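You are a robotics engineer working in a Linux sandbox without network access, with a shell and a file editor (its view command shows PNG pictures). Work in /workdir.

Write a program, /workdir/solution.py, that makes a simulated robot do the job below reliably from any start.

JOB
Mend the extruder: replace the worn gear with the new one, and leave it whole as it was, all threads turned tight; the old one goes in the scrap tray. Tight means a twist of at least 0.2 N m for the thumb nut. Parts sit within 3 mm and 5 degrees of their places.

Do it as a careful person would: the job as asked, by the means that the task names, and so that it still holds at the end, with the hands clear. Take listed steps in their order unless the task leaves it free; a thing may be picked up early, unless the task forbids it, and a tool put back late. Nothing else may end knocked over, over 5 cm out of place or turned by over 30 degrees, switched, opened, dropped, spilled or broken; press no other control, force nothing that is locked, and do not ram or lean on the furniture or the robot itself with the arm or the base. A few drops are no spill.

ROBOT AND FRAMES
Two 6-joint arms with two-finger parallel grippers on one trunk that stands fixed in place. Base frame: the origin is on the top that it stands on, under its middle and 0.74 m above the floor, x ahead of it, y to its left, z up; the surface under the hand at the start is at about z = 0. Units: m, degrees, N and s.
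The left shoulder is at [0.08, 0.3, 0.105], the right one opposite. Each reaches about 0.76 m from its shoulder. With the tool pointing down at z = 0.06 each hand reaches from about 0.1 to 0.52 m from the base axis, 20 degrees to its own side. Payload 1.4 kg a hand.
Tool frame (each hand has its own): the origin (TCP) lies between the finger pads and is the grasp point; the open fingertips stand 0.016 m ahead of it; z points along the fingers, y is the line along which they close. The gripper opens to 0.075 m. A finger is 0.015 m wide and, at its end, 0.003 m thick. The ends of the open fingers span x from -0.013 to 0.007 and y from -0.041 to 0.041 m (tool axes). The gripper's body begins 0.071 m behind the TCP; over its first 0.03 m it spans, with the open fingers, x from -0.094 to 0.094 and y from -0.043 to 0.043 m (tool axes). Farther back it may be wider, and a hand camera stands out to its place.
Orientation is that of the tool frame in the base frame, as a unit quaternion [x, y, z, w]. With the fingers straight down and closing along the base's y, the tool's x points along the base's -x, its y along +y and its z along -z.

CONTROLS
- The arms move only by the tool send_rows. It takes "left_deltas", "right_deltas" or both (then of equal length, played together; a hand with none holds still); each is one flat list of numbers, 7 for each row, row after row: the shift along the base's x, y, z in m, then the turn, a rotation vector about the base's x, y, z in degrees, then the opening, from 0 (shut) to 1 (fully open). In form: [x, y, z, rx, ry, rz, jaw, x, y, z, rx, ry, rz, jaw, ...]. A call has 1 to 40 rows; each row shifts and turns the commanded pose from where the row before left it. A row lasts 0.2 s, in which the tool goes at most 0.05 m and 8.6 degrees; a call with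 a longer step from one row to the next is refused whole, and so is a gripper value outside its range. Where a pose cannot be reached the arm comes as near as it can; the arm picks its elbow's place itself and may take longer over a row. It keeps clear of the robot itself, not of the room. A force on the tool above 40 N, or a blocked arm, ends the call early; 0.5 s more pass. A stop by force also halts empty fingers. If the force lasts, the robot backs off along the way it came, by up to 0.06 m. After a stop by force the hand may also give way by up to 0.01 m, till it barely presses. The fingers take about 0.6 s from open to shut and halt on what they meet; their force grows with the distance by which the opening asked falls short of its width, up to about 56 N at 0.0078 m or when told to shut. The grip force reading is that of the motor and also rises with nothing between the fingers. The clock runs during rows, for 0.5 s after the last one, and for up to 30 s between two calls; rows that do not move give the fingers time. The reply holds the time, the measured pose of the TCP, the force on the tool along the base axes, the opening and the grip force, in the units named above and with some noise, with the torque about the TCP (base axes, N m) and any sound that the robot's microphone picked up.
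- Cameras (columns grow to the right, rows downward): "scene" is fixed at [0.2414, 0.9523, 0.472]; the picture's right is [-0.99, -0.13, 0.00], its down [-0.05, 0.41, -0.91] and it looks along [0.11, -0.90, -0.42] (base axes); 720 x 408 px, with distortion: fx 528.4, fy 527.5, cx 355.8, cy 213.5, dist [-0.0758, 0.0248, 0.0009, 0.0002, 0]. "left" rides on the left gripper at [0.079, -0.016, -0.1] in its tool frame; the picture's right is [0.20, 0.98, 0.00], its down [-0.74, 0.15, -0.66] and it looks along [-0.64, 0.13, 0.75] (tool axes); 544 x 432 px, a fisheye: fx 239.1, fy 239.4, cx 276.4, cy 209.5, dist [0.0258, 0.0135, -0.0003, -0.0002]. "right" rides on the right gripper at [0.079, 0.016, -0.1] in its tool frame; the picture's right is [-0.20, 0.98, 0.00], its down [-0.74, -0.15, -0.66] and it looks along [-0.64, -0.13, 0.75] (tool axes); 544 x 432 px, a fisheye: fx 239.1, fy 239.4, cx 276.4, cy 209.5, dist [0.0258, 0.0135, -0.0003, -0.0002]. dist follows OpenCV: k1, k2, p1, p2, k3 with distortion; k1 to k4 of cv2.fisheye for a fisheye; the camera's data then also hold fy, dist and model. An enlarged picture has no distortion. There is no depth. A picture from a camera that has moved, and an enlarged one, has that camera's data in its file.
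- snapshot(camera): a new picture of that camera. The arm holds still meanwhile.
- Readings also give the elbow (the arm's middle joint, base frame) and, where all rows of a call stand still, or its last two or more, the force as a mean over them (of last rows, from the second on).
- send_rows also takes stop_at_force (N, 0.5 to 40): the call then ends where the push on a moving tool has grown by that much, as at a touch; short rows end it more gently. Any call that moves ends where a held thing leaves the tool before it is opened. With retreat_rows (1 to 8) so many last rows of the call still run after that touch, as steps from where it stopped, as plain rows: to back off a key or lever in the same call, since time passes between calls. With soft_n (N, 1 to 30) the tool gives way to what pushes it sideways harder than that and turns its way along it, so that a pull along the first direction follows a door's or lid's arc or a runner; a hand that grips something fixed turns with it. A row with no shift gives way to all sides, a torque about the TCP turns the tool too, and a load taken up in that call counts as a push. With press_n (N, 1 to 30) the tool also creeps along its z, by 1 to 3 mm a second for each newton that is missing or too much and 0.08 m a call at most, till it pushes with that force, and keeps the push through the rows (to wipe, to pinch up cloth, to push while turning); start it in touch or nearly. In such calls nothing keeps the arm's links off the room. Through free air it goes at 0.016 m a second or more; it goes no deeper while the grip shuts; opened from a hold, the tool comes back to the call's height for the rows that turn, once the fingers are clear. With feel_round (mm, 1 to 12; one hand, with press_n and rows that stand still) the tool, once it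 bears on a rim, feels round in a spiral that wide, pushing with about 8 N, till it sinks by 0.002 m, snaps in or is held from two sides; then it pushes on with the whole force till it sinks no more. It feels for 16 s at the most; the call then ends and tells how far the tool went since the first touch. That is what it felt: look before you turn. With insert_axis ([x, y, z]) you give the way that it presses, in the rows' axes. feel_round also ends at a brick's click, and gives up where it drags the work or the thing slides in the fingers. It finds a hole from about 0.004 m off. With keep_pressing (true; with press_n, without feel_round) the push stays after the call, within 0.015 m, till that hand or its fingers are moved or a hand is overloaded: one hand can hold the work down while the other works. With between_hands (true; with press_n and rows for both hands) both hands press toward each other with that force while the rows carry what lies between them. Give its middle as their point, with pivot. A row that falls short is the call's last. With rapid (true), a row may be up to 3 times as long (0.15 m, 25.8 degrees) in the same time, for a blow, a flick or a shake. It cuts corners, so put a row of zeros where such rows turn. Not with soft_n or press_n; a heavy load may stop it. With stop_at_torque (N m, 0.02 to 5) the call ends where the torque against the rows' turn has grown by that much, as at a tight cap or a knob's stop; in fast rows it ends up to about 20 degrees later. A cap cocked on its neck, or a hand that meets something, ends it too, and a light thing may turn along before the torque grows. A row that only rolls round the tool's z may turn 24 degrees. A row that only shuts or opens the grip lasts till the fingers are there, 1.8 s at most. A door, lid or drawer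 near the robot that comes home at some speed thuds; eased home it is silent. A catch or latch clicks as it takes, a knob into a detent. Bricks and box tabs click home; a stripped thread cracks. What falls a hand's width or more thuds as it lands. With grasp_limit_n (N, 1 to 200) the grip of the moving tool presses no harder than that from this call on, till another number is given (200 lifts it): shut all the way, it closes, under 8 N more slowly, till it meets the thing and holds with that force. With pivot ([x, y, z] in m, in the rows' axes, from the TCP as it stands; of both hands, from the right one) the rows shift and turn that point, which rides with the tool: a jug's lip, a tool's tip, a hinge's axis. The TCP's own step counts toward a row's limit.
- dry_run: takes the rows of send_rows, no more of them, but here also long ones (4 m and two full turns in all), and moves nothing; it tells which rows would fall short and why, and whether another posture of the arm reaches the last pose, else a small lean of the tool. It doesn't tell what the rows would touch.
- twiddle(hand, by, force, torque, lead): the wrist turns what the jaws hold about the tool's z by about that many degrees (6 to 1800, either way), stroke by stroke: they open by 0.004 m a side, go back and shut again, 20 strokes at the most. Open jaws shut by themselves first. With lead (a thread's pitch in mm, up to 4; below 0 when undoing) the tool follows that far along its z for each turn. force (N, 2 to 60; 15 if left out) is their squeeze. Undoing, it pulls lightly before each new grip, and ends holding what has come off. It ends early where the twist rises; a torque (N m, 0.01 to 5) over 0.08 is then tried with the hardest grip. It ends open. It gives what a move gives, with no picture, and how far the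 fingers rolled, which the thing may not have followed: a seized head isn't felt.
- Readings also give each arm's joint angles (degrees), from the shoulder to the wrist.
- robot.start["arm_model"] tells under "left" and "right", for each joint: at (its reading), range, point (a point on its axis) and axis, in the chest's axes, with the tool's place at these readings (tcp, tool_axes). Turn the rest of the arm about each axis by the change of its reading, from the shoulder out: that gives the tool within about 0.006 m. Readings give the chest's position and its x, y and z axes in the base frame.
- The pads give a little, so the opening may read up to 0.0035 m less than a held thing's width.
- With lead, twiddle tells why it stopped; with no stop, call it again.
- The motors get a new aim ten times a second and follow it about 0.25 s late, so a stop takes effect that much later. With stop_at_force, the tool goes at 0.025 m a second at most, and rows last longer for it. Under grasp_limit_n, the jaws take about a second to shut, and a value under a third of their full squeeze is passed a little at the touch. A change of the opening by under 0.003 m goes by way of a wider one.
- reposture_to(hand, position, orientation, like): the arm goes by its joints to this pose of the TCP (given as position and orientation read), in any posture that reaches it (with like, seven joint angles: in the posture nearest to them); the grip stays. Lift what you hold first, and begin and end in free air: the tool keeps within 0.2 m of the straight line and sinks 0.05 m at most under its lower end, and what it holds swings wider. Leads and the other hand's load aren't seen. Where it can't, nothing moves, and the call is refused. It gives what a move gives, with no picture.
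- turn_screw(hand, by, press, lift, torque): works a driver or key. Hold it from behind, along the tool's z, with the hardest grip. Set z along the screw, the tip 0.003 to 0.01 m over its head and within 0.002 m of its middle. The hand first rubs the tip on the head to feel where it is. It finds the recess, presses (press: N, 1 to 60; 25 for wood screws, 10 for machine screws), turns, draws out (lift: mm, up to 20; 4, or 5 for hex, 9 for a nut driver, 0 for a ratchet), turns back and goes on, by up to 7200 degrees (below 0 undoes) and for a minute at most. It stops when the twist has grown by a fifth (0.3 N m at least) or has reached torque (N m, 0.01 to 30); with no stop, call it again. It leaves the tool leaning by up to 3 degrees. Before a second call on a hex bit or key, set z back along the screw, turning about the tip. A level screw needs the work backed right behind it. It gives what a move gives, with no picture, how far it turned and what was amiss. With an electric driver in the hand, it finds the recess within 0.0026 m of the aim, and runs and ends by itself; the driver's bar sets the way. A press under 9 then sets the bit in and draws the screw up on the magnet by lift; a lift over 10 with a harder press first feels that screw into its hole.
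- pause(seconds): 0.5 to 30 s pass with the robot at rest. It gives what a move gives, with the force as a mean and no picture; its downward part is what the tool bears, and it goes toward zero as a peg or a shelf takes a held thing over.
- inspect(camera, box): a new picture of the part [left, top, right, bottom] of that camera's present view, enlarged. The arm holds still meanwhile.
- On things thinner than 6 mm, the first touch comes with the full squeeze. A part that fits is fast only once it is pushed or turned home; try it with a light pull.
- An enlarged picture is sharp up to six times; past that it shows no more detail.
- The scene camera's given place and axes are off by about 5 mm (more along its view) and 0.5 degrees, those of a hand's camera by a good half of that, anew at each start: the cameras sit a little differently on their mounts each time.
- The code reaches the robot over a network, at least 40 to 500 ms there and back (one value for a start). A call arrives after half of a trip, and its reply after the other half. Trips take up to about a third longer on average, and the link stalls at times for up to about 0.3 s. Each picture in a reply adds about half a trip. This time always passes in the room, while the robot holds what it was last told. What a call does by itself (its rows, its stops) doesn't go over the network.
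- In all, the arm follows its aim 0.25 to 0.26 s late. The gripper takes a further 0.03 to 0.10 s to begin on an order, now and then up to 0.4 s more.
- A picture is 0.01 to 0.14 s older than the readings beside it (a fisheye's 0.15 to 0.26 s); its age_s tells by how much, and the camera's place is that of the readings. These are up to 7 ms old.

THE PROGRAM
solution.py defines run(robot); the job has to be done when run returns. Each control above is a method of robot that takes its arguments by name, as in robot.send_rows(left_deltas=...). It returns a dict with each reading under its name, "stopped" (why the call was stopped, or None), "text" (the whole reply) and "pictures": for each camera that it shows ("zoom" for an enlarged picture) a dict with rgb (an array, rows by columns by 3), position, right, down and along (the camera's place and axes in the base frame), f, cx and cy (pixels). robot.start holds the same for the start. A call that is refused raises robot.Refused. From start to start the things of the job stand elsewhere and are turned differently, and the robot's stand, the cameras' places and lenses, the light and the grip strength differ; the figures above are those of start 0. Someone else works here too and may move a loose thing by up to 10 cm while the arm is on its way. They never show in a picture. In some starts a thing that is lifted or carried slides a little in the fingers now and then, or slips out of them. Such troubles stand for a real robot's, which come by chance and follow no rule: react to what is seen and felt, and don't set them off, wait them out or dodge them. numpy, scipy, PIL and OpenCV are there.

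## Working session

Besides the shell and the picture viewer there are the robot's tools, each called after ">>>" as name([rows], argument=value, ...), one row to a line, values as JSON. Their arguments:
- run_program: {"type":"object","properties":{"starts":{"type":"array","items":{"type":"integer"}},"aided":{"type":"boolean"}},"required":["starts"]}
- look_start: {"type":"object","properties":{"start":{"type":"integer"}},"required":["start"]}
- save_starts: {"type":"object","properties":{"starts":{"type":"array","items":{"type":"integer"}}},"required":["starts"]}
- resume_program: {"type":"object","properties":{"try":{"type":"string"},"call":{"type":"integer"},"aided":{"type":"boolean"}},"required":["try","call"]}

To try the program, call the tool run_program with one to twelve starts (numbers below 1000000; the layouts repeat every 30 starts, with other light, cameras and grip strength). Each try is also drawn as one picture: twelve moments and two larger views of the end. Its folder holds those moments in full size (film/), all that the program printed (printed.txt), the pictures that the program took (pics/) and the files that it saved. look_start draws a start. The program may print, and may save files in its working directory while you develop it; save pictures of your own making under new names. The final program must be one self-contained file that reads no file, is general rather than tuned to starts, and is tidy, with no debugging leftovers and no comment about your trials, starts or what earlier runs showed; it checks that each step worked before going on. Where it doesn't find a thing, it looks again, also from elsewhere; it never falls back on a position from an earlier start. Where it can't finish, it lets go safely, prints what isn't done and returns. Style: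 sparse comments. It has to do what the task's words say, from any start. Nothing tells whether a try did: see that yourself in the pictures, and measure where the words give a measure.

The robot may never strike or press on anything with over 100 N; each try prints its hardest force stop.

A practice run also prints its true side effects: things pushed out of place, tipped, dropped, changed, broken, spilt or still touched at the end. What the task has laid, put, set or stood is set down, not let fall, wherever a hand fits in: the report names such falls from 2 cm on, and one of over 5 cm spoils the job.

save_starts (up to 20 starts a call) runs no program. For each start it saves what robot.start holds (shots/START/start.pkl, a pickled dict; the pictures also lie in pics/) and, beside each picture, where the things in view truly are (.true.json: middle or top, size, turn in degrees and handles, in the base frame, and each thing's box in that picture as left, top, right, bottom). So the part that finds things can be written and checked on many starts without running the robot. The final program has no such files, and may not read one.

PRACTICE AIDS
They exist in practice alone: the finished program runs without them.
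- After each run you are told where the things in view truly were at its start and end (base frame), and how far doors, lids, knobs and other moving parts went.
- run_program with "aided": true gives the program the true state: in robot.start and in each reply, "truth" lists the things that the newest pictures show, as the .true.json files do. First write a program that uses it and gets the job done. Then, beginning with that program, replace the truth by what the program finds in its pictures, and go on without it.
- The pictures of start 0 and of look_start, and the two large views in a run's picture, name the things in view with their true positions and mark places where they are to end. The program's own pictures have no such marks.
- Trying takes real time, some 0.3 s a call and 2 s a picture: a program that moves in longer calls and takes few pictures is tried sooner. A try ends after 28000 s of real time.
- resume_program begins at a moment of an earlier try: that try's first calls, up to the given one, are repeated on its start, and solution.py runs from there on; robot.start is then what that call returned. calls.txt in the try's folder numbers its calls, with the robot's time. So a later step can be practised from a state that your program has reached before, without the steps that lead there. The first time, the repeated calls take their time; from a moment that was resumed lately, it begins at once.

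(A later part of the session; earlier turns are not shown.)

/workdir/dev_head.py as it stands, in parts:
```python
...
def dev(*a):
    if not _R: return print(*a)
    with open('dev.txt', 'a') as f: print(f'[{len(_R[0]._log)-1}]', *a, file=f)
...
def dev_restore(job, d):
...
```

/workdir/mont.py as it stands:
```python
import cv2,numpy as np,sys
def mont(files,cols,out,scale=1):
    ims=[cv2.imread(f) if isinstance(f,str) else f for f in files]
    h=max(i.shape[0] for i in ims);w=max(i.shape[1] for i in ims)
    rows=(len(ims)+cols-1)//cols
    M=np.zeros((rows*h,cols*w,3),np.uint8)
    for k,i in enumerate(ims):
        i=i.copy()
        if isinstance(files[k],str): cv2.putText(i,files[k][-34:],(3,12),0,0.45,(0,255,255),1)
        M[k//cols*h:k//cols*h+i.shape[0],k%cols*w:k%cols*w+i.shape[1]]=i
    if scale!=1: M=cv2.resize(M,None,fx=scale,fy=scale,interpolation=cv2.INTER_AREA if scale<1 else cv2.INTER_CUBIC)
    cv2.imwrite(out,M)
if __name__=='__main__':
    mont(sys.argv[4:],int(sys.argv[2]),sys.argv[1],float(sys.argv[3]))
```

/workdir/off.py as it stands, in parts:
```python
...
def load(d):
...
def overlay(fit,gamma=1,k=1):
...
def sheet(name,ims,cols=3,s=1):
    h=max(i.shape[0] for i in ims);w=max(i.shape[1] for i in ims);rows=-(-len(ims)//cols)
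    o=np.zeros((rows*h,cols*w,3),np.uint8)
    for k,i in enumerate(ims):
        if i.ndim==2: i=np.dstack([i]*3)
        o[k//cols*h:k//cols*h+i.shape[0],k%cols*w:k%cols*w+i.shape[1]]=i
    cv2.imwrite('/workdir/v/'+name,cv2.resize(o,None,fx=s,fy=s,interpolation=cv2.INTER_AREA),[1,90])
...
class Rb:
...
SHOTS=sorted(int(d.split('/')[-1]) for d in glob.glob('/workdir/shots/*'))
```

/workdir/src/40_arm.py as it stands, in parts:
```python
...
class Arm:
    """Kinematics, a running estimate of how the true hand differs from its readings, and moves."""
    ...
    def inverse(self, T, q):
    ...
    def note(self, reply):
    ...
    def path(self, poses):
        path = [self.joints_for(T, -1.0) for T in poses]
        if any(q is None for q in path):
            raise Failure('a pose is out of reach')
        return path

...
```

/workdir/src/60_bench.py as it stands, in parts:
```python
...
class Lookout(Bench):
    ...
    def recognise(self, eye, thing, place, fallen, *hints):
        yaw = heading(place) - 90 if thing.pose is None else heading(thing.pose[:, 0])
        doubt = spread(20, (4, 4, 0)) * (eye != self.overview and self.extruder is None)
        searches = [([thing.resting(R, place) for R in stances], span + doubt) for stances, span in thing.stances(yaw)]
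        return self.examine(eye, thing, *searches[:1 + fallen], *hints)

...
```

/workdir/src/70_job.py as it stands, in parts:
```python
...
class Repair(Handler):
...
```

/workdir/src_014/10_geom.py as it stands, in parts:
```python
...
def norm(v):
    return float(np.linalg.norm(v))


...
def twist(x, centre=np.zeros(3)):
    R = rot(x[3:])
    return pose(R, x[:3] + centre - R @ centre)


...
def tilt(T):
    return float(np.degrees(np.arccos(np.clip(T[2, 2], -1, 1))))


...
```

View /workdir/runs/015_start4/film.png

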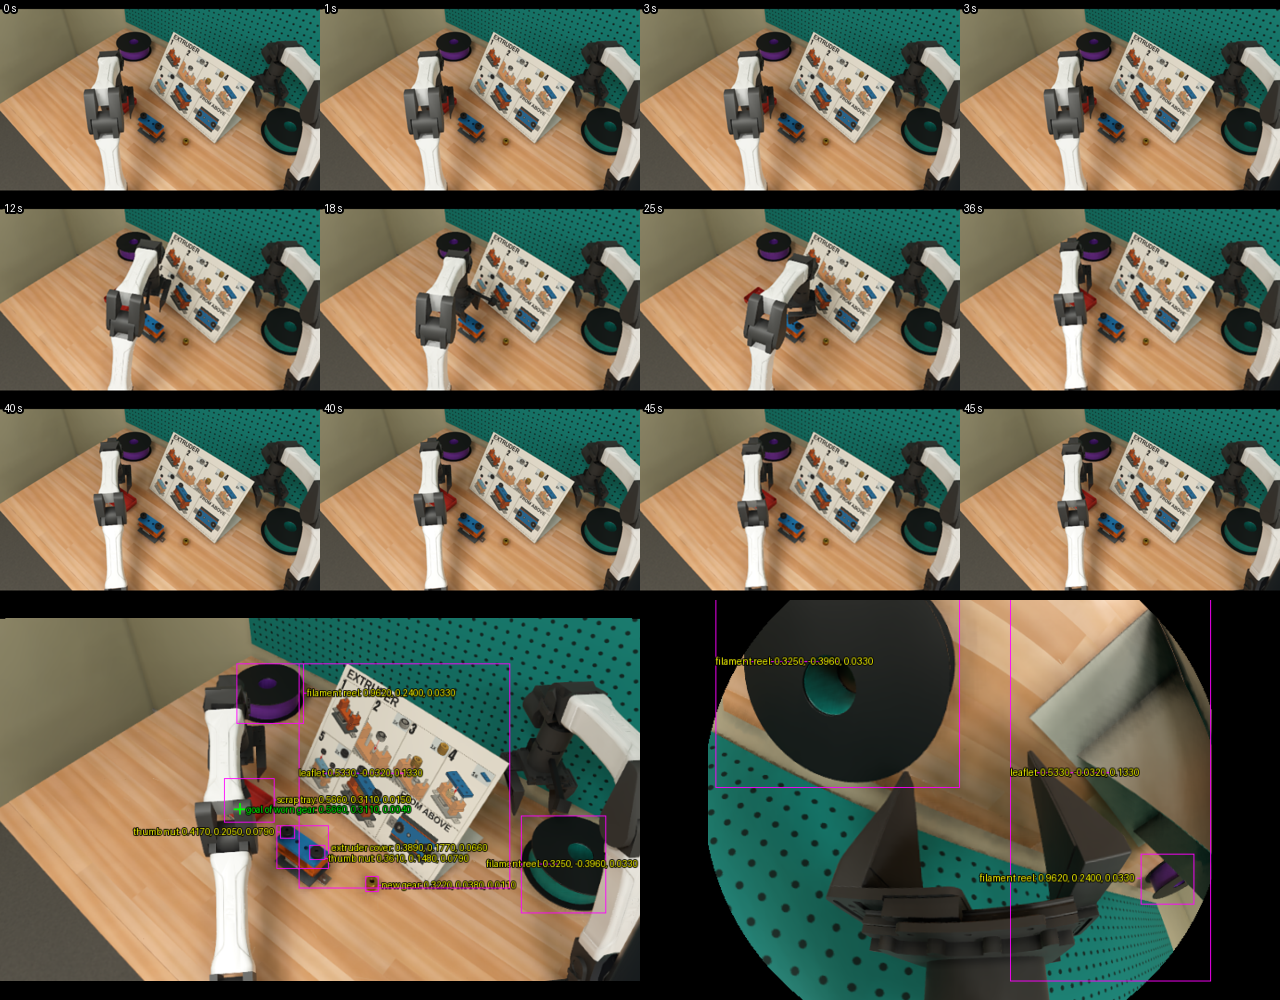

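```bash
cd /workdir && cat > lg.py <<'E'
import pickle,sys,numpy as np
log=pickle.load(open(sys.argv[1]+'/log.pkl','rb'));side=sys.argv[2]
for i in range(int(sys.argv[3]),min(len(log),int(sys.argv[4])+1)):
    n,kw,o=log[i]
    if side+'_position' in o:
        print(i,n,{k:(len(v)//7 if 'deltas' in k else v) for k,v in kw.items()},*[o[side+'_'+k] for k in('position','joint angles','contact_force','moment','grip_width')],(o['stopped'] or '')[:60])
E
python3 lg.py runs/015_start4 left 0 20; python3 -c "
import pickle,numpy as np
log=pickle.load(open('runs/015_start4/log.pkl','rb'))
print(log[0][2]['arm_model']['left']['range'])
print(np.array(log[19][1]['left_deltas']).reshape(-1,7)[:12]);print(log[19][2]['text'][:900])"; python3 mont.py v/a.jpg 2 1 runs/015_start4/f*tray*
```

```text
0 start {} [0.3991, 0.298, 0.1085] [0.2, 24.6, 0.0, 78.3, 76.8, 89.7, 0.3] [-0.5, -0.5, 0.4] [0.01, -0.03, 0.01] 0.0749 
6 send_rows {'left_deltas': 14} [0.3995, 0.1692, 0.1574] [21.1, 25.9, 0.0, 64.5, 83.2, 90.0, 0.1] [3.4, -0.7, 1.2] [-0.06, -0.22, 0.02] 0.0749 
8 send_rows {'left_deltas': 12} [0.3873, 0.1706, 0.1358] [15.9, 17.2, 0.0, 81.8, 76.0, 91.5, 62.5] [3.1, -1.0, 2.2] [-0.02, 0.02, -0.02] 0.0749 
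10 send_rows {'left_deltas': 21} [0.3873, 0.1671, 0.1388] [29.3, 17.0, 0.0, 81.9, 76.0, 91.7, -63.6] [2.5, -1.6, 1.9] [0.0, -0.02, 0.02] 0.0749 
14 send_rows {'left_deltas': 28} [0.5702, 0.3107, 0.0917] [-0.4, 51.3, 0.0, 38.2, 70.8, 91.9, -2.2] [11.6, 1.4, 3.6] [0.03, 0.04, -0.02] 0.0749 
19 send_rows {'left_deltas': 28} [0.6041, 0.3036, 0.0969] [0.4, 56.0, 0.0, 29.4, 68.6, 92.2, -1.9] [-25.4, 0.5, -14.4] [0.0, 0.07, 0.02] 0.0749 stopped in row 8 (left hand): the force on the tool passed i
20 send_rows {'left_deltas': 6} [0.6009, 0.3036, 0.0923] [0.4, 56.0, 0.0, 30.2, 68.8, 92.1, -1.9] [10.9, 0.4, 0.9] [0.02, 0.02, 0.01] 0.0749 stopped in row 2 (left hand): the force on the tool passed i
[[-148.0, 173.0], [-88.0, 118.0], [0.0, 0.0], [2.0, 175.0], [-88.0, 88.0], [2.0, 178.0], [-118.0, 118.0]]
[[-2.00000000e-04 -0.00000000e+00  2.70000000e-03  2.00000000e-01
   7.00000000e-01 -1.00000000e-01  9.98666667e-01]
 [ 0.00000000e+00 -1.00000000e-04  4.60000000e-03 -1.00000000e-01
  -0.00000000e+00 -0.00000000e+00  9.98666667e-01]
 [-2.00000000e-04  0.00000000e+00  4.40000000e-03  0.00000000e+00
  -0.00000000e+00 -0.00000000e+00  9.98666667e-01]
 [-6.00000000e-04  0.00000000e+00  4.30000000e-03  0.00000000e+00
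  -0.00000000e+00 -0.00000000e+00  9.98666667e-01]
 [-8.00000000e-04 -0.00000000e+00  4.30000000e-03  0.00000000e+00
  -0.00000000e+00 -0.00000000e+00  9.98666667e-01]
 [-1.10000000e-03 -0.00000000e+00  4.00000000e-03  0.00000000e+00
  -0.00000000e+00 -0.00000000e+00  9.98666667e-01]
 [-5.60000000e-03 -2.51000000e-02  6.00000000e-04 -0.00000000e+00
   8.00000000e-01 -2.70000000e+00  9.98666667e-01]
 [-7.00000000e-03 -2.45000000e-02  5.00000000e-04 -0.00000000e+00
   9.00000000e-01 -2.70000000e+00  9.98666667e-01]
 [-8.50000000e-03 -2.38000000e-02  3.00000000e-04  0.00000000e+00
   8.00000000e-01 -2.70000000e+00  9.98666667e-01]
 [-9.80000000e-03 -2.31000000e-02  3.00000000e-04  1.00000000e-01
   9.00000000e-01 -2.60000000e+00  9.98666667e-01]
 [-1.12000000e-02 -2.21000000e-02  1.00000000e-04  1.00000000e-01
   8.00000000e-01 -2.70000000e+00  9.98666667e-01]
 [-1.24000000e-02 -2.12000000e-02  1.00000000e-04  1.00000000e-01
   8.00000000e-01 -2.70000000e+00  9.98666667e-01]]
t: 43.9
left_position: [0.6041, 0.3036, 0.0969]
left_orientation: [0.016, 0.974, 0.021, 0.225]
left_contact_force: [-25.4, 0.5, -14.4]
left_moment: [0.0, 0.07, 0.02]
left_grip_width: 0.0749
left_finger_force: 0.1
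left_joint angles: [0.4, 56.0, 0.0, 29.4, 68.6, 92.2, -1.9]
left_elbow: [0.2989, 0.298, 0.2531]
right_position: [0.3981, -0.2978, 0.1309]
right_orientation: [0.0, 1.0, 0.001, 0.001]
right_contact_force: [2.6, -0.8, 2.0]
right_moment: [0.0, -0.04, 0.02]
right_grip_width: 0.0749
right_finger_force: 0.1
right_joint angles: [0.3, 24.8, 0.0, 72.8, 82.2, 89.9, 0.3]
right_elbow: [0.191, -0.2992, 0.345]
left joints allow a turn about the tool's z of: [120.0, -120.0]
chest position: [0.0003, 0.0001, 0.1049]
chest axes: [[1.0, 0.0, 0.0], [0.0, 1.0, 0.0], [0.0, 0.0, 1.0]]
stops so far: 1, the hardest at 40 N
stopped in row 8 (left hand): the force on the tool passed its limit at 40 N (the 
```

View /workdir/v/a.jpg

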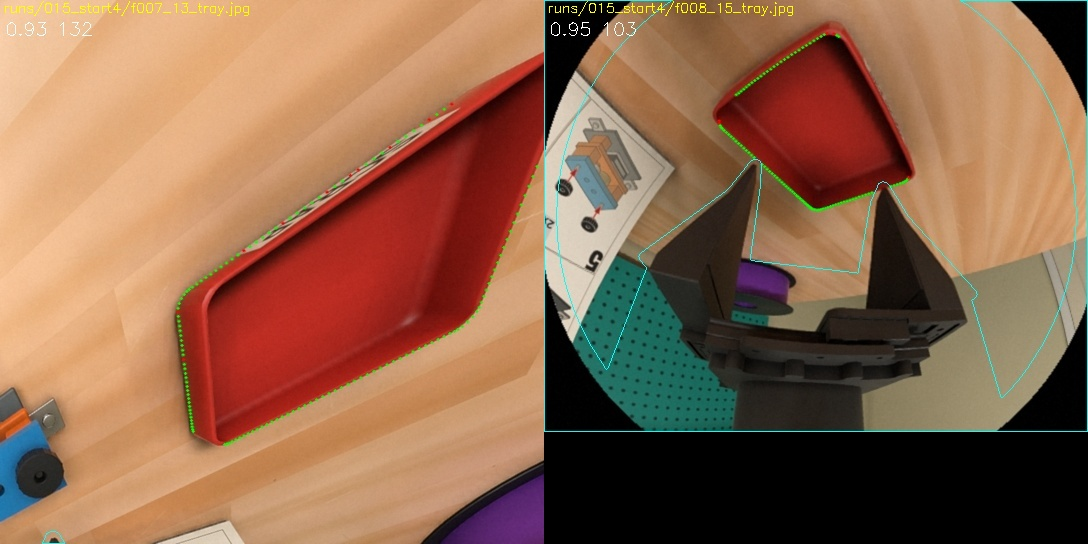

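```bash
cd /workdir && python3 -c "
import pickle,numpy as np
np.set_printoptions(precision=4,suppress=True,linewidth=150)
log=pickle.load(open('runs/015_start4/log.pkl','rb'))
for i in (15,16): print(i,log[i][2]['pictures']['left']['position'],log[i][2]['pictures']['left']['along'])
for a,b in ((10,14),(14,19),(19,20)):
  d=np.array(log[b][1]['left_deltas']).reshape(-1,7);print(np.c_[log[a][2]['left_position']+d[:,:3].cumsum(0),d[:,3:6]][-14 if b==14 else 0:][:14])
  print(log[b][2]['left_orientation'],log[b][2]['text'].split('chest axes')[1][60:])
"; ls runs/015_start4/film runs/015_start4/pics
```

```text
15 [0.462  0.2936 0.1599] [ 0.8622  0.1398 -0.4869]
16 [0.4619 0.2936 0.16  ] [ 0.8622  0.1398 -0.4869]
[[ 0.5231  0.2515  0.1328 -1.     -0.7     4.4   ]
 [ 0.5313  0.2605  0.1308 -0.9    -0.8     4.5   ]
 [ 0.5392  0.2698  0.1286 -1.     -0.7     4.4   ]
 [ 0.5468  0.2795  0.1262 -1.     -0.8     4.5   ]
 [ 0.5541  0.2895  0.1238 -1.     -0.8     4.4   ]
 [ 0.561   0.2999  0.1212 -1.1    -0.8     4.4   ]
 [ 0.5675  0.3107  0.1185 -1.     -0.9     4.3   ]
 [ 0.5685  0.3107  0.1137 -0.     -0.      0.    ]
 [ 0.5692  0.3107  0.1089 -0.     -0.      0.    ]
 [ 0.5696  0.3107  0.1039 -0.     -0.      0.    ]
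 [ 0.5697  0.3107  0.0989 -0.     -0.      0.    ]
 [ 0.5695  0.3108  0.0937 -0.     -0.      0.    ]
 [ 0.5695  0.3108  0.0937  0.      0.      0.    ]
 [ 0.5695  0.3108  0.0937  0.      0.      0.    ]]
[0.012, 0.985, 0.021, 0.171] 
[[ 0.57    0.3107  0.0944  0.2     0.7    -0.1   ]
 [ 0.57    0.3106  0.099  -0.1    -0.     -0.    ]
 [ 0.5698  0.3106  0.1034  0.     -0.     -0.    ]
 [ 0.5692  0.3106  0.1077  0.     -0.     -0.    ]
 [ 0.5684  0.3106  0.112   0.     -0.     -0.    ]
 [ 0.5673  0.3106  0.116   0.     -0.     -0.    ]
 [ 0.5617  0.2855  0.1166 -0.      0.8    -2.7   ]
 [ 0.5547  0.261   0.1171 -0.      0.9    -2.7   ]
 [ 0.5462  0.2372  0.1174  0.      0.8    -2.7   ]
 [ 0.5364  0.2141  0.1177  0.1     0.9    -2.6   ]
 [ 0.5252  0.192   0.1178  0.1     0.8    -2.7   ]
 [ 0.5128  0.1708  0.1179  0.1     0.8    -2.7   ]
 [ 0.4992  0.1507  0.1178  0.2     0.8    -2.7   ]
 [ 0.4845  0.1317  0.1176  0.3     0.8    -2.7   ]]
[0.016, 0.974, 0.021, 0.225] so far: 1, the hardest at 40 N
stopped in row 8 (left hand): the force on the tool passed its limit at 40 N (the readings are from after the stop); the commanded pose is now the measured one
[[ 0.6032  0.3038  0.1066  0.      0.      0.    ]
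 [ 0.6038  0.3038  0.1128 -0.     -2.5     0.    ]
 [ 0.6043  0.3037  0.119  -0.     -2.5     0.    ]
 [ 0.6036  0.3037  0.1288 -0.      0.      0.    ]
 [ 0.6029  0.3037  0.1386 -0.      0.      0.    ]
 [ 0.6029  0.3037  0.1386  0.      0.      0.    ]]
[0.016, 0.976, 0.021, 0.215] so far: 2, the hardest at 40 N
stopped in row 2 (left hand): the force on the tool passed its limit at 40 N (the readings are from after the stop); the commanded pose is now the measured one
runs/015_start4/film:
00_0s.png
01_1s.png
02_3s.png
03_3s.png
04_12s.png
05_18s.png
06_25s.png
07_36s.png
08_40s.png
09_40s.png
10_45s.png
11_45s.png

runs/015_start4/pics:
000_left.json
000_left.png
000_right.json
000_right.png
000_scene.json
000_scene.png
001_scene.json
001_scene.png
002_zoom.json
002_zoom.png
003_scene.json
003_scene.png
004_zoom.json
004_zoom.png
005_zoom.json
005_zoom.png
008_zoom.json
008_zoom.png
011_zoom.json
011_zoom.png
014_zoom.json
014_zoom.png
015_left.json
015_left.png
016_zoom.json
016_zoom.png
019_left.json
019_left.png
020_left.json
020_left.png
021_scene.json
021_scene.png
022_zoom.json
022_zoom.png
```

```bash
cd /workdir && cat > t18.py <<'E'
exec(open('off.py').read())
log,pics=load('runs/015_start4')
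r=Rb(4);a=Arm(r,'left');a.note(log[14][2]);T=a.reading;q=a.q
for d in np.array(log[19][1]['left_deltas']).reshape(-1,7)[:10]:
    T=twist(np.r_[d[:3],np.radians(d[3:6])],T[:3,3])@T;q=a.inverse(T,q);print(np.degrees(q))
# force vs elbow angle over all runs
R=[]
for d in glob.glob('runs/015_*'):
    log=pickle.load(open(d+'/log.pkl','rb'))
    for n,kw,o in log:
        for s in('left','right'):
            if s+'_deltas' in kw and o[s+'_finger_force']<5: R.append((o[s+'_joint angles'][3],norm(o[s+'_contact_force'])))
R=np.array(R)
for lo in range(0,150,10):
    f=R[(R[:,0]>=lo)&(R[:,0]<lo+10),1]
    if len(f): print(lo,len(f),np.median(f).round(1),f.max().round(1))
E
python3 t18.py; grep -v 'steer\|learn\|lower' runs/015_start25/dev.txt | cut -c1-200 | sed -n '/STATE 3/,/STATE 6/p'
```

```text
[-0.28 53.21 33.81 73.94 92.2  -2.2 ]
[-0.3  54.16 30.9  75.89 92.1  -2.19]
[-0.3  55.21 27.85 77.89 92.1  -2.19]
[-0.3  56.23 24.82 79.9  92.1  -2.19]
[-0.3  57.6  21.08 82.27 92.1  -2.19]
[-0.3  59.79 15.67 85.49 92.1  -2.19]
[ 2.56 56.45 22.05 83.25 92.14 -2.03]
[ 5.4  54.84 24.96 82.87 92.12 -1.87]
[ 8.24 52.81 28.68 81.98 92.07 -1.72]
[11.09 51.36 31.23 81.78 92.09 -1.45]
20 8 7.5 29.2
30 10 7.9 12.2
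40 24 3.3 11.8
50 17 3.3 6.2
60 49 2.7 8.0
70 139 3.4 9.2
80 104 2.3 5.9
90 310 2.6 7.6
100 297 2.5 6.4
110 98 1.7 5.5
120 57 1.6 3.2
130 13 1.5 3.2
[150] STATE 3
[150] way 2 22 0.031 of 0.020
[152] side 0.8395904436860068 1.0097604951861594
[152] side 0.49829351535836175 0.5599731689396444
[152] plan worn gear 30 180 3.84 1.74
[153] way 0 16 0.019 of 0.018
[155] look 0.80 379
[158] gripped 0.0234 [-0.02 1.40 -0.05 -0.30 -0.11 0.29] [-1.2  2.1  0.4]
[160] held worn gear 0.88 93 [0.59 1.42 0.13 -0.23 -0.20 -0.00]
[160] way 2 25 0.012 of 0.008
[162] examine scrap tray 0.75 99 tone 0.88 tilt 1 [594.3, 8.1, -20.7]
[162] measure [-2.39 1.55 -7.93 -0.25 -0.68 0.04]
[162]   truth scrap tray est-true [ 24.3 -11.9 -35.7] tilt 0.8 0
[163] held worn gear 0.87 92 [0.04 0.03 -0.03 0.05 -0.05 0.00]
[170] examine worn gear 0.64 95 tone 0.30 tilt 4 [566.0, 6.6, 16.2]
[170] measure [-2.66 1.54 3.29 0.12 -1.26 0.02]
[170]   truth worn gear est-true [3.  1.6 1.2] tilt 3.7 0
[170] TROUBLE the worn gear is not in the tray
[173] sighting worn gear [0.568, 0.008, 0.0] 0.43
[174] examine worn gear 0.84 134 tone 0.28 tilt 0 [566.4, 6.9, 17.2] 0.83/133/0 0.84/134/0
[174] way 0 3 0.027 of 0.020
[176] examine worn gear 0.86 137 tone 0.29 tilt 0 [566.1, 7.8, 17.5] 0.86/136/0 0.86/137/0 0.86/136/0
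[176]   truth worn gear est-true [3.1 2.8 2.5] tilt 0.4 0
[176] plan worn gear 30 345 2.87 1.02
[177] way 0 5 0.022 of 0.020
[179] examine worn gear 0.81 120 tone 0.29 tilt 0 [567.3, 2.7, 16.5]
[179] measure [1.25 -5.17 -1.01 0.04 -0.59 0.00]
[179]   truth worn gear est-true [ 4.3 -2.3  1.5] tilt 0.2 0
[182] gripped 0.0234 [-0.82 1.10 0.51 0.16 0.39 0.22] [-6.4  5.  -2. ]
[184] held worn gear 0.87 90 [-2.75 0.97 1.77 0.30 0.20 -0.00]
[184] way 0 3 0.023 of 0.020
[186] examine scrap tray 0.70 90 tone 0.85 tilt 8 [599.9, 12.7, -11.8]
[186] measure [5.59 4.52 8.98 1.85 -7.09 2.26]
[186]   truth scrap tray est-true [ 25.9  -5.3 -26.8] tilt 8.1 0
[187] held worn gear 0.87 91 [0.09 0.01 -0.06 -0.02 -0.10 0.00]
[194] sighting worn gear [0.572, 0.012, 0.0] 0.50
[195] examine worn gear 0.88 132 tone 0.33 tilt 180 [567.3, 9.5, 15.6] 0.62/92/4 0.80/120/180
[195] way 0 5 0.018 of 0.017
[197] examine worn gear 0.84 134 tone 0.29 tilt 0 [568.4, 10.2, 16.4] 0.80/127/0 0.61/97/178 0.60/96/176
[197]   truth worn gear est-true [4.4 2.2 1.4] tilt 0.4 0
[197] TROUBLE the worn gear is not in the tray
[200] sighting worn gear [0.572, 0.008, 0.0] 0.39
[201] examine worn gear 0.89 144 tone 0.26 tilt 0 [572.3, 7.7, 19.7] 0.88/143/0 0.88/143/0
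[201] way 0 6 0.034 of 0.020
[203] examine worn gear 0.88 140 tone 0.28 tilt 180 [567.5, 9.3, 18.0] 0.82/130/0 0.88/140/180 0.85/135/0
[203]   truth worn gear est-true [3.5 1.3 3. ] tilt 179.6 0
[203] plan worn gear False
[204] plan worn gear False
[204] TROUBLE there is no room to grasp the worn gear
[207] sighting worn gear [0.56, 0.012, 0.0] 0.37
[208] examine worn gear 0.91 147 tone 0.26 tilt 0 [567.2, 9.1, 16.7] 0.90/146/0 0.91/147/0
[208] way 0 2 0.030 of 0.020
[210] examine worn gear 0.82 126 tone 0.29 tilt 1 [565.4, 8.2, 17.0] 0.82/125/1 0.82/126/1 0.82/125/1
[210]   truth worn gear est-true [1.4 0.2 2. ] tilt 0.6 0
[210] plan worn gear False
[211] plan worn gear False
[211] TROUBLE there is no room to grasp the worn gear
[214] sighting worn gear [0.568, 0.008, 0.0] 0.39
[215] examine worn gear 0.91 148 tone 0.26 tilt 0 [568.5, 7.5, 18.1] 0.90/146/0 0.91/148/0
[215] way 0 5 0.030 of 0.020
[217] examine worn gear 0.78 123 tone 0.29 tilt 0 [565.9, 8.1, 18.1] 0.76/119/0 0.78/123/0 0.76/119/0
[217]   truth worn gear est-true [1.9 0.1 3.1] tilt 0.4 0
[217] plan worn gear False
[218] plan worn gear False
[218] TROUBLE there is no room to grasp the worn gear
[221] sighting worn gear [0.564, 0.012, 0.0] 0.40
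[222] examine worn gear 0.86 140 tone 0.28 tilt 0 [568.1, 9.3, 16.5] 0.86/140/0 0.86/139/0
[222] way 0 2 0.030 of 0.020
[224] examine worn gear 0.85 135 tone 0.29 tilt 0 [567.8, 9.1, 16.1] 0.84/134/0 0.84/134/0 0.85/135/0
[224]   truth worn gear est-true [3.8 1.1 1.1] tilt 0.4 0
[224] plan worn gear False
[225] plan worn gear False
[225] TROUBLE there is no room to grasp the worn gear
[228] sighting worn gear [0.572, 0.008, 0.0] 0.39
[229] examine worn gear 0.91 147 tone 0.26 tilt 0 [573.2, 5.9, 20.3] 0.91/147/0 0.90/146/1
[229] way 0 6 0.035 of 0.020
[231] examine worn gear 0.89 144 tone 0.27 tilt 180 [565.9, 10.9, 11.8] 0.24/38/1 0.51/82/176 0.23/37/1
[231]   truth worn gear est-true [ 1.9  2.9 -3.2] tilt 179.6 0
[231] STATE 4
[231] plan new gear 25 345 4.13 1.48
[232] way 0 28 0.026 of 0.020
[234] examine new gear 0.87 139 tone 0.89 tilt 1 [410.7, 230.5, 12.4]
[234] measure [-0.35 0.11 0.37 -0.10 0.90 0.01]
[234]   truth new gear est-true [0.7 3.5 1.4] tilt 0.8 0
[237] gripped 0.0241 [-1.40 1.22 0.32 0.01 0.12 0.04] [0.7 0.6 0.3]
[239] held new gear 0.98 99 [0.94 0.83 -0.62 -0.14 -0.95 -0.00]
[239] way 2 20 0.012 of 0.011
[241] look 0.84 303
[242] held new gear 0.94 94 [-0.51 -0.07 0.26 0.04 0.10 0.00]
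[245] look 0.84 282
[246] held new gear 0.97 97 [-0.11 -0.00 0.10 -0.05 -0.01 0.00]
[251] held new gear 0.91 91 [-0.00 -0.00 -0.01 0.05 0.01 0.00]
[261] examine new gear 0.87 115 tone 0.58 tilt 0 [363.2, 49.6, 49.4]
[261] measure [-0.25 -0.21 0.92 -0.12 -0.16 -0.00]
[261]   truth new gear est-true [ 1.2 -0.4  0.4] tilt 0.2 0
[261] STATE 5
[261] plan cover 0 180 5.05 1.98
[262] way 2 17 0.029 of 0.020
[264] examine cover 1.00 225 tone 0.96 tilt 1 [170.1, 68.5, 5.7]
[264] measure [-0.58 -0.48 0.09 -0.06 0.06 -0.08]
[264]   truth cover est-true [0.1 0.5 0.7] tilt 0.8 0
[267] gripped 0.0432 [-0.24 0.43 -0.78 -0.24 -0.11 0.29] [ 0.1  0.  -0.6]
[268] stopped: stopped in row 10 (left hand): the held thing left the tool; the commanded pose is now the measured one
[268] TROUBLE the arm was stopped (stopped in row 10 (left hand): the held thing left the tool; the commanded pose is now the measured one)
[272] sighting cover [0.16, 0.08, 0.0] 0.62
[273] examine cover 0.98 222 tone 0.96 tilt 1 [168.9, 67.8, 5.8] 0.98/222/1 0.98/221/1
[273] way 0 3 0.043 of 0.020
[275] examine cover 0.99 224 tone 0.96 tilt 1 [169.1, 68.1, 5.3] 0.99/224/1 0.99/224/1 0.99/224/1
[275]   truth cover est-true [0.1 0.1 0.3] tilt 0.8 0
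[275] plan cover 0 180 5.06 1.98
[276] way 0 1 0.031 of 0.020
[278] examine cover 1.00 225 tone 0.96 tilt 1 [169.8, 68.8, 5.6]
[278] measure [0.70 0.65 0.33 -0.22 0.19 0.43]
[278]   truth cover est-true [0.8 0.8 0.6] tilt 0.8 0
[281] gripped 0.0436 [-0.37 1.05 -0.27 0.17 -0.07 0.00] [-0.9 -0.1  0.2]
[282] stopped: stopped in row 8 (left hand): the held thing left the tool; the commanded pose is now the measured one
[282] TROUBLE the arm was stopped (stopped in row 8 (left hand): the held thing left the tool; the commanded pose is now the measured one)
[286] sighting cover [0.16, 0.08, 0.0] 0.63
[287] examine cover 0.98 222 tone 0.95 tilt 1 [169.0, 67.4, 5.5] 0.98/222/1 0.98/222/1
[287] way 0 2 0.043 of 0.020
[289] examine cover 0.99 223 tone 0.96 tilt 1 [168.6, 66.9, 5.4] 0.99/223/1 0.99/223/1 0.99/223/1
[289]   truth cover est-true [-0.4 -0.1  0.4] tilt 0.8 0
[289] plan cover 0 180 5.05 1.98
[290] way 0 1 0.031 of 0.020
[292] examine cover 1.00 225 tone 0.96 tilt 1 [169.3, 67.6, 5.7]
[292] measure [0.75 0.71 0.33 -0.11 0.04 0.22]
[292]   truth cover est-true [0.3 0.6 0.7] tilt 0.8 0
[295] gripped 0.0436 [1.06 1.93 -0.01 -0.02 -0.23 0.05] [-0.6  0.7 -0.1]
[297] held cover 0.98 180 [0.56 -1.85 -0.51 -0.07 0.34 0.25]
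[297] way 2 18 0.012 of 0.011
[299] look 0.89 119
[300] held cover 0.98 180 [0.24 0.12 0.43 -0.00 -0.23 0.05]
[303] look 0.93 140
[304] held cover 0.99 180 [0.07 0.06 0.18 0.51 -0.00 -0.01]
[309] held cover 0.96 175 [-0.05 -0.08 -0.27 -0.66 0.02 0.02]
[318] examine cover 0.93 199 tone 0.95 tilt 1 [351.0, 49.6, 67.0]
[318] measure [-0.51 -0.16 0.99 -0.28 0.70 0.49]
[318]   truth cover est-true [ 1.  -0.4  1. ] tilt 0.8 0
[318] STATE 6
```

```bash
cd /workdir && cat >> off.py <<'E'
def job_at(d,k):
    n=int(d.split('start')[-1]);job=Repair(Rb(n if n in SHOTS else n%30));dev_restore(job,eval(open(f'{d}/state_{k}.txt').read()) if not isinstance(k,dict) else k);return job
def eye_of(job,p):
    """the stored picture p as the program saw it"""
    for a in job.arms: a.note(p['last'])
    data={**p,'rgb':cv2.imread(p['file'])[...,::-1].copy()}
    r=job.arm.robot;r.snapshot=lambda camera:{'pictures':{camera:data}};r.inspect=lambda camera,box:{'pictures':{'zoom':data}}
    return job.overview if p['camera']=='scene' else job.arms[p['camera']=='right'].picture
E
cat > t19.py <<'E'
exec(open('off.py').read())
import re
ims=[];dev_draw=lambda fit,name: ims.extend(overlay(fit))
for d in sorted(glob.glob('runs/015_*')):
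    if not os.path.exists(d+'/state_4.txt'): continue
    log,pics=load(d);by={p['call']:p for p in pics.values()}
    T=Rb(int(d.split('start')[1])).T['scrap tray']
    for c,q,x in re.findall(r'\[(\d+)\] examine scrap tray (\S+) .*? (\[.*?\])',open(d+'/dev.txt').read()):
        c=int(c);job=job_at(d,0 if c<60 else 4);eye=eye_of(job,by[c]);job.worn.pose=None
        job.tray.pose=None;_dev=dev;dev=lambda *a:0
        fit=job.recognise(eye,job.tray,T[:3,3]+[.015,-.01,0],False);dev=_dev
        print(d[9:],c,by[c]['camera'],'was',q,np.array(eval(x))-T[:3,3]*1000,'now',f'{fit.quality:.2f}',fit.count,(fit.pose-T)[:3,3]*1000,f'{tilt(fit.pose):.1f}')
sheet('a.jpg',ims[:40],8,.42)
E
python3 t19.py
```

```text
start0 13 left was 0.97 [-3.1 -3.3 -2.6] now 0.97 124 [-3.07 -3.29 -2.56] 2.2
start0 15 left was 0.89 [ 5.2 -1.8 -6.7] now 0.84 109 [-1.85 -3.33  0.17] 2.2
start0 163 left was 0.97 [-6.2 -4.3 -2. ] now 0.97 86 [-4.33 -2.74  0.51] 1.1
start1 13 left was 0.93 [20.1  4.6 -5. ] now 0.92 94 [20.1   4.64 -5.  ] 0.6
start1 15 left was 1.00 [21.7  4.  -5. ] now 1.00 81 [18.1   3.22 -2.41] 0.3
start1 170 left was 0.75 [21.9 -3.4 -3.9] now 0.82 92 [26.47  3.2  -6.88] 0.2
start1 201 left was 1.00 [16.4  4.8 -0.2] now 1.00 89 [16.42  4.52 -0.11] 0.7
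start12 13 left was 0.85 [-0.3  4.3 -0.9] now 0.94 59 [ 6.06 10.11 -1.58] 0.3
start12 15 left was 1.00 [-2.3  1.2 -1.4] now 1.00 75 [-2.3   1.16 -1.43] 0.5
start12 163 left was 1.00 [-3.3  4.3  0.1] now 1.00 93 [-3.34  4.21  0.12] 1.2
start17 13 left was 0.97 [ 6.3  7.7 -2.7] now 0.97 61 [ 6.24  7.83 -2.52] 0.4
start17 15 left was 1.00 [-2.  -1.4 -1.2] now 1.00 94 [-2.   -1.42 -1.22] 1.7
start17 166 left was 1.00 [-3.3  2.6 -1.3] now 1.00 90 [-3.18  2.45 -1.18] 1.4
start19 13 right was 0.92 [10.6  2.8 -4.6] now 0.92 109 [10.53  2.85 -4.57] 1.8
start19 15 right was 0.86 [10.3  5.6 -2.3] now 0.85 118 [10.28  5.58 -2.28] 4.9
start19 167 right was 0.83 [ 8.5  4.6 -2.2] now 0.98 89 [ 7.72  3.42 -0.11] 1.8
start21 14 right was 0.79 [ 8.   4.5 -7.9] now 0.81 88 [ 8.07  4.43 -7.71] 2.5
start21 16 right was 0.99 [ 2.5  4.5 -3.1] now 0.97 94 [ 1.8   4.79 -2.49] 0.9
start21 163 right was 0.83 [ 2.6  1.2 -3.1] now 0.81 81 [ 3.1   0.81 -2.57] 3.4
start24 14 scene was 0.97 [11.6 10.  -6.8] now 0.97 90 [12.53 10.03 -7.16] 1.9
start24 16 right was 1.00 [-8.3  6.1 -0.3] now 1.00 98 [-8.32  6.11 -0.3 ] 0.9
start24 165 right was 0.69 [ 2.2 10.  -1.4] now 0.84 63 [26.96 13.73  0.26] 0.4
start25 13 left was 0.92 [ 8.6 -3.2 -5.7] now 0.92 143 [ 8.58 -3.2  -5.74] 0.3
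start25 15 left was 0.95 [ 26.7 -13.4 -12.8] now 0.95 104 [20.63 -9.29 -8.88] 0.7
start25 162 left was 0.75 [ 24.3 -11.9 -20.7] now 0.95 119 [8.64 2.4  0.85] 0.3
start25 186 left was 0.70 [ 29.9  -7.3 -11.8] now 0.96 110 [13.45 -3.27  1.04] 0.1
start27 13 left was 0.92 [ 7.1 -1.6 -5.2] now 0.96 128 [ 6.8  -1.61 -4.89] 0.4
start27 15 left was 1.00 [ 6.5 -1.2 -2.7] now 1.00 104 [ 6.34 -1.16 -2.58] 1.0
start27 162 left was 0.95 [ 8.  -2.  -0.4] now 0.67 88 [ 35.27  -6.68 -11.15] 1.7
start28 13 left was 0.81 [ 19.   10.3 -11.7] now 0.85 92 [ 28.55  19.94 -11.36] 0.3
start28 15 left was 1.00 [ 8.4  8.3 -3.9] now 1.00 82 [ 6.66 10.02 -1.79] 0.2
start28 163 left was 0.72 [-0.8 14.  -8.9] now 0.78 88 [ 3.05 13.8  -1.74] 3.4
start9 14 scene was 0.97 [  6.7   6.  -12.1] now 0.97 151 [  6.72   5.99 -12.13] 2.0
start9 16 right was 1.00 [-3.3  6.1 -0.1] now 1.00 84 [-3.27  6.07 -0.12] 1.1
start9 185 right was 0.98 [-3.3  6.   1.7] now 0.98 90 [-3.29  5.92  1.71] 2.0
```

View /workdir/v/a.jpg

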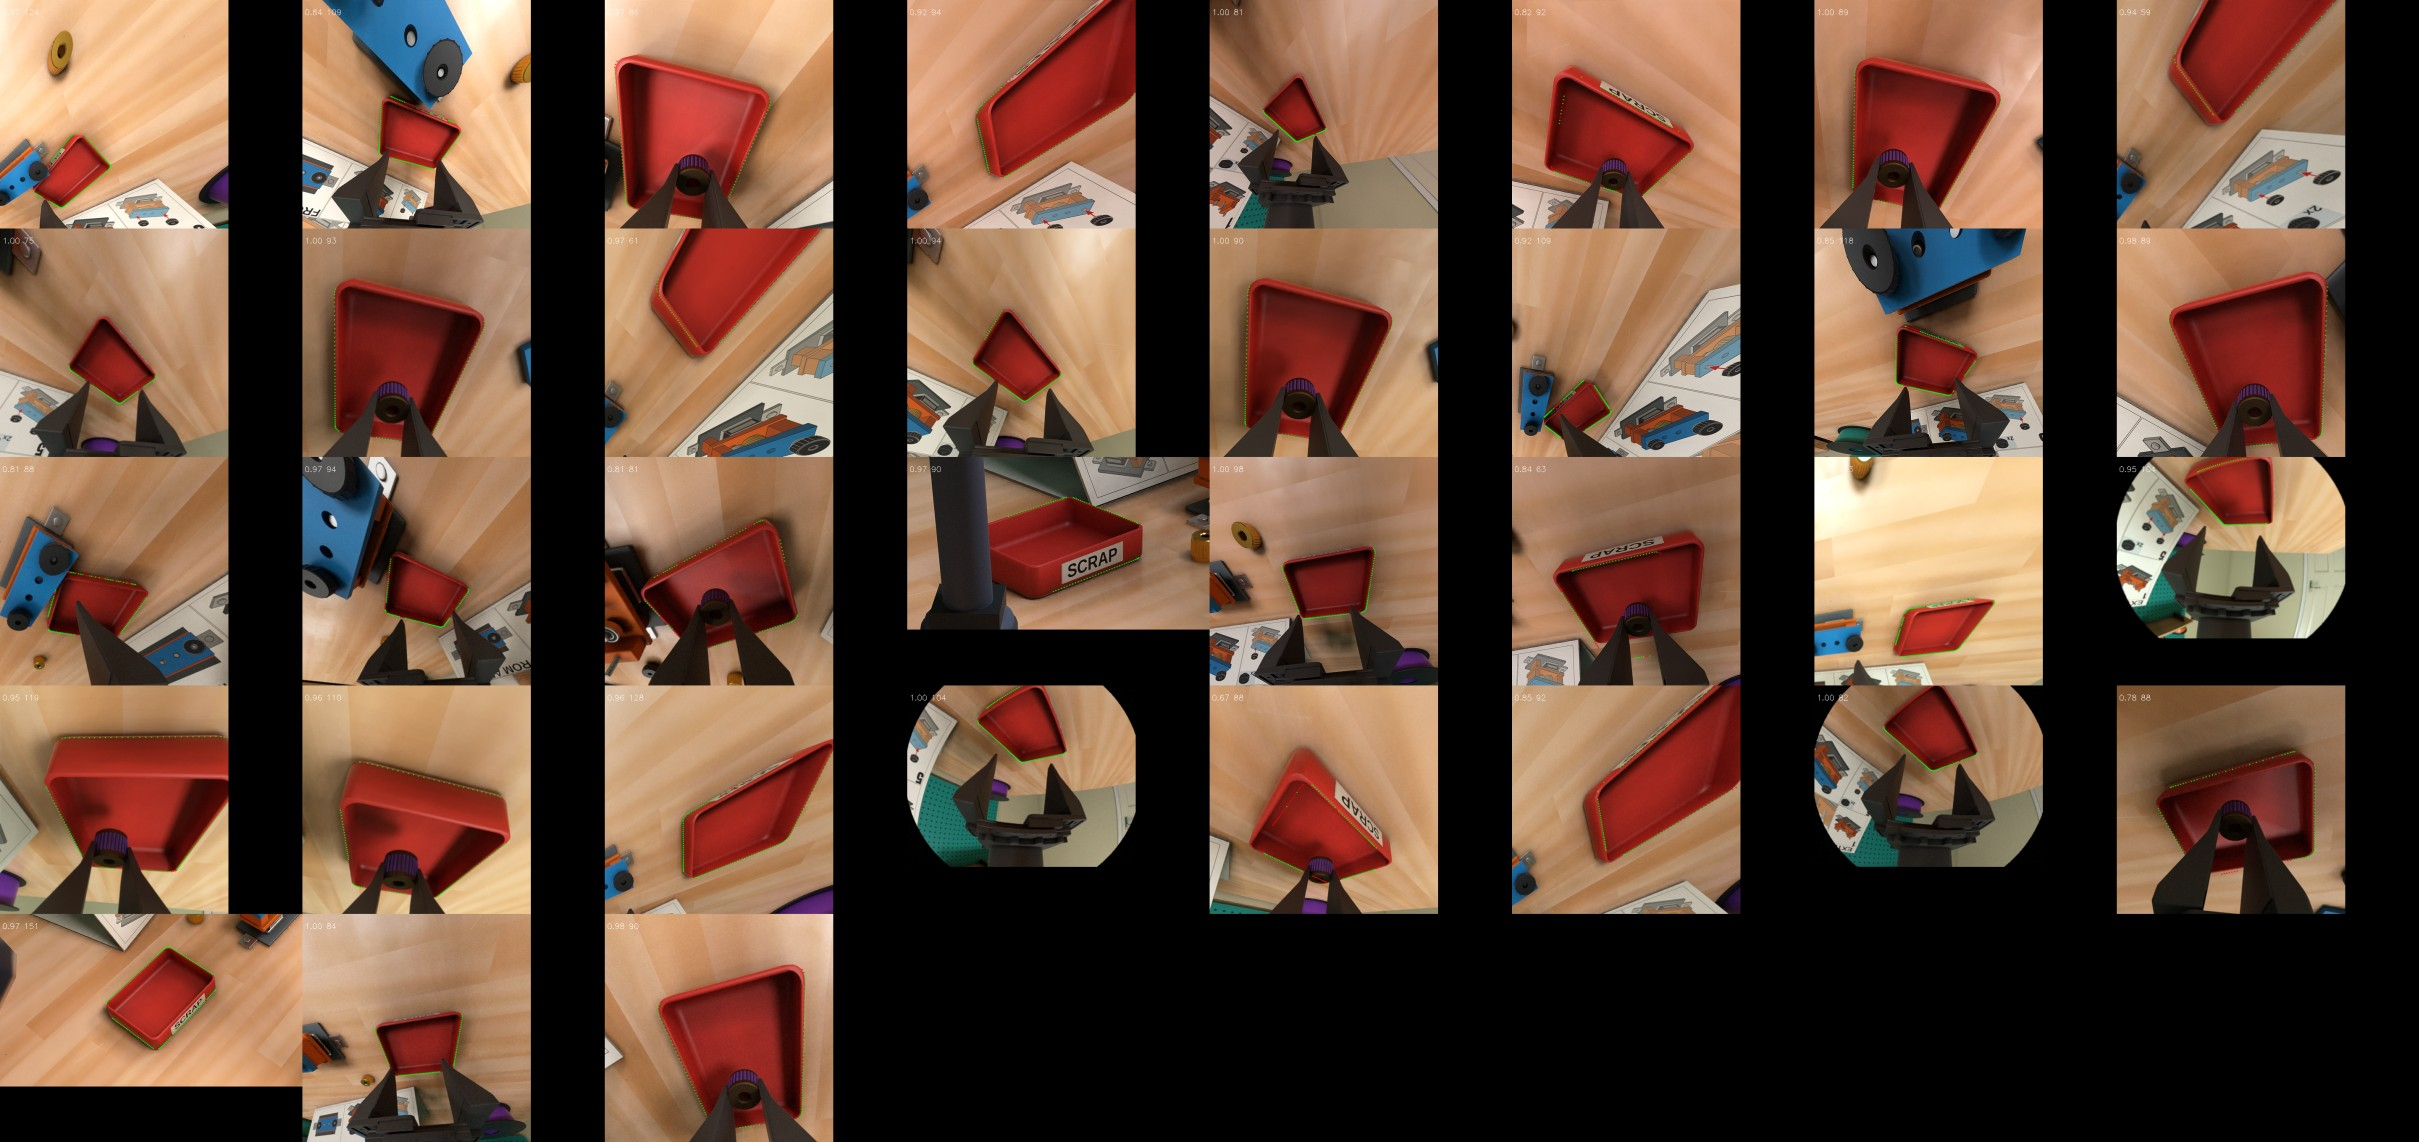

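```bash
cd /workdir && python3 mont.py v/a.jpg 2 1.4 runs/015_start24/f*_14_tray.jpg runs/015_start25/f*_162_tray.jpg runs/015_start0/f*_163_tray.jpg runs/015_start27/f*_162_tray.jpg
```

```text
(no output)
```

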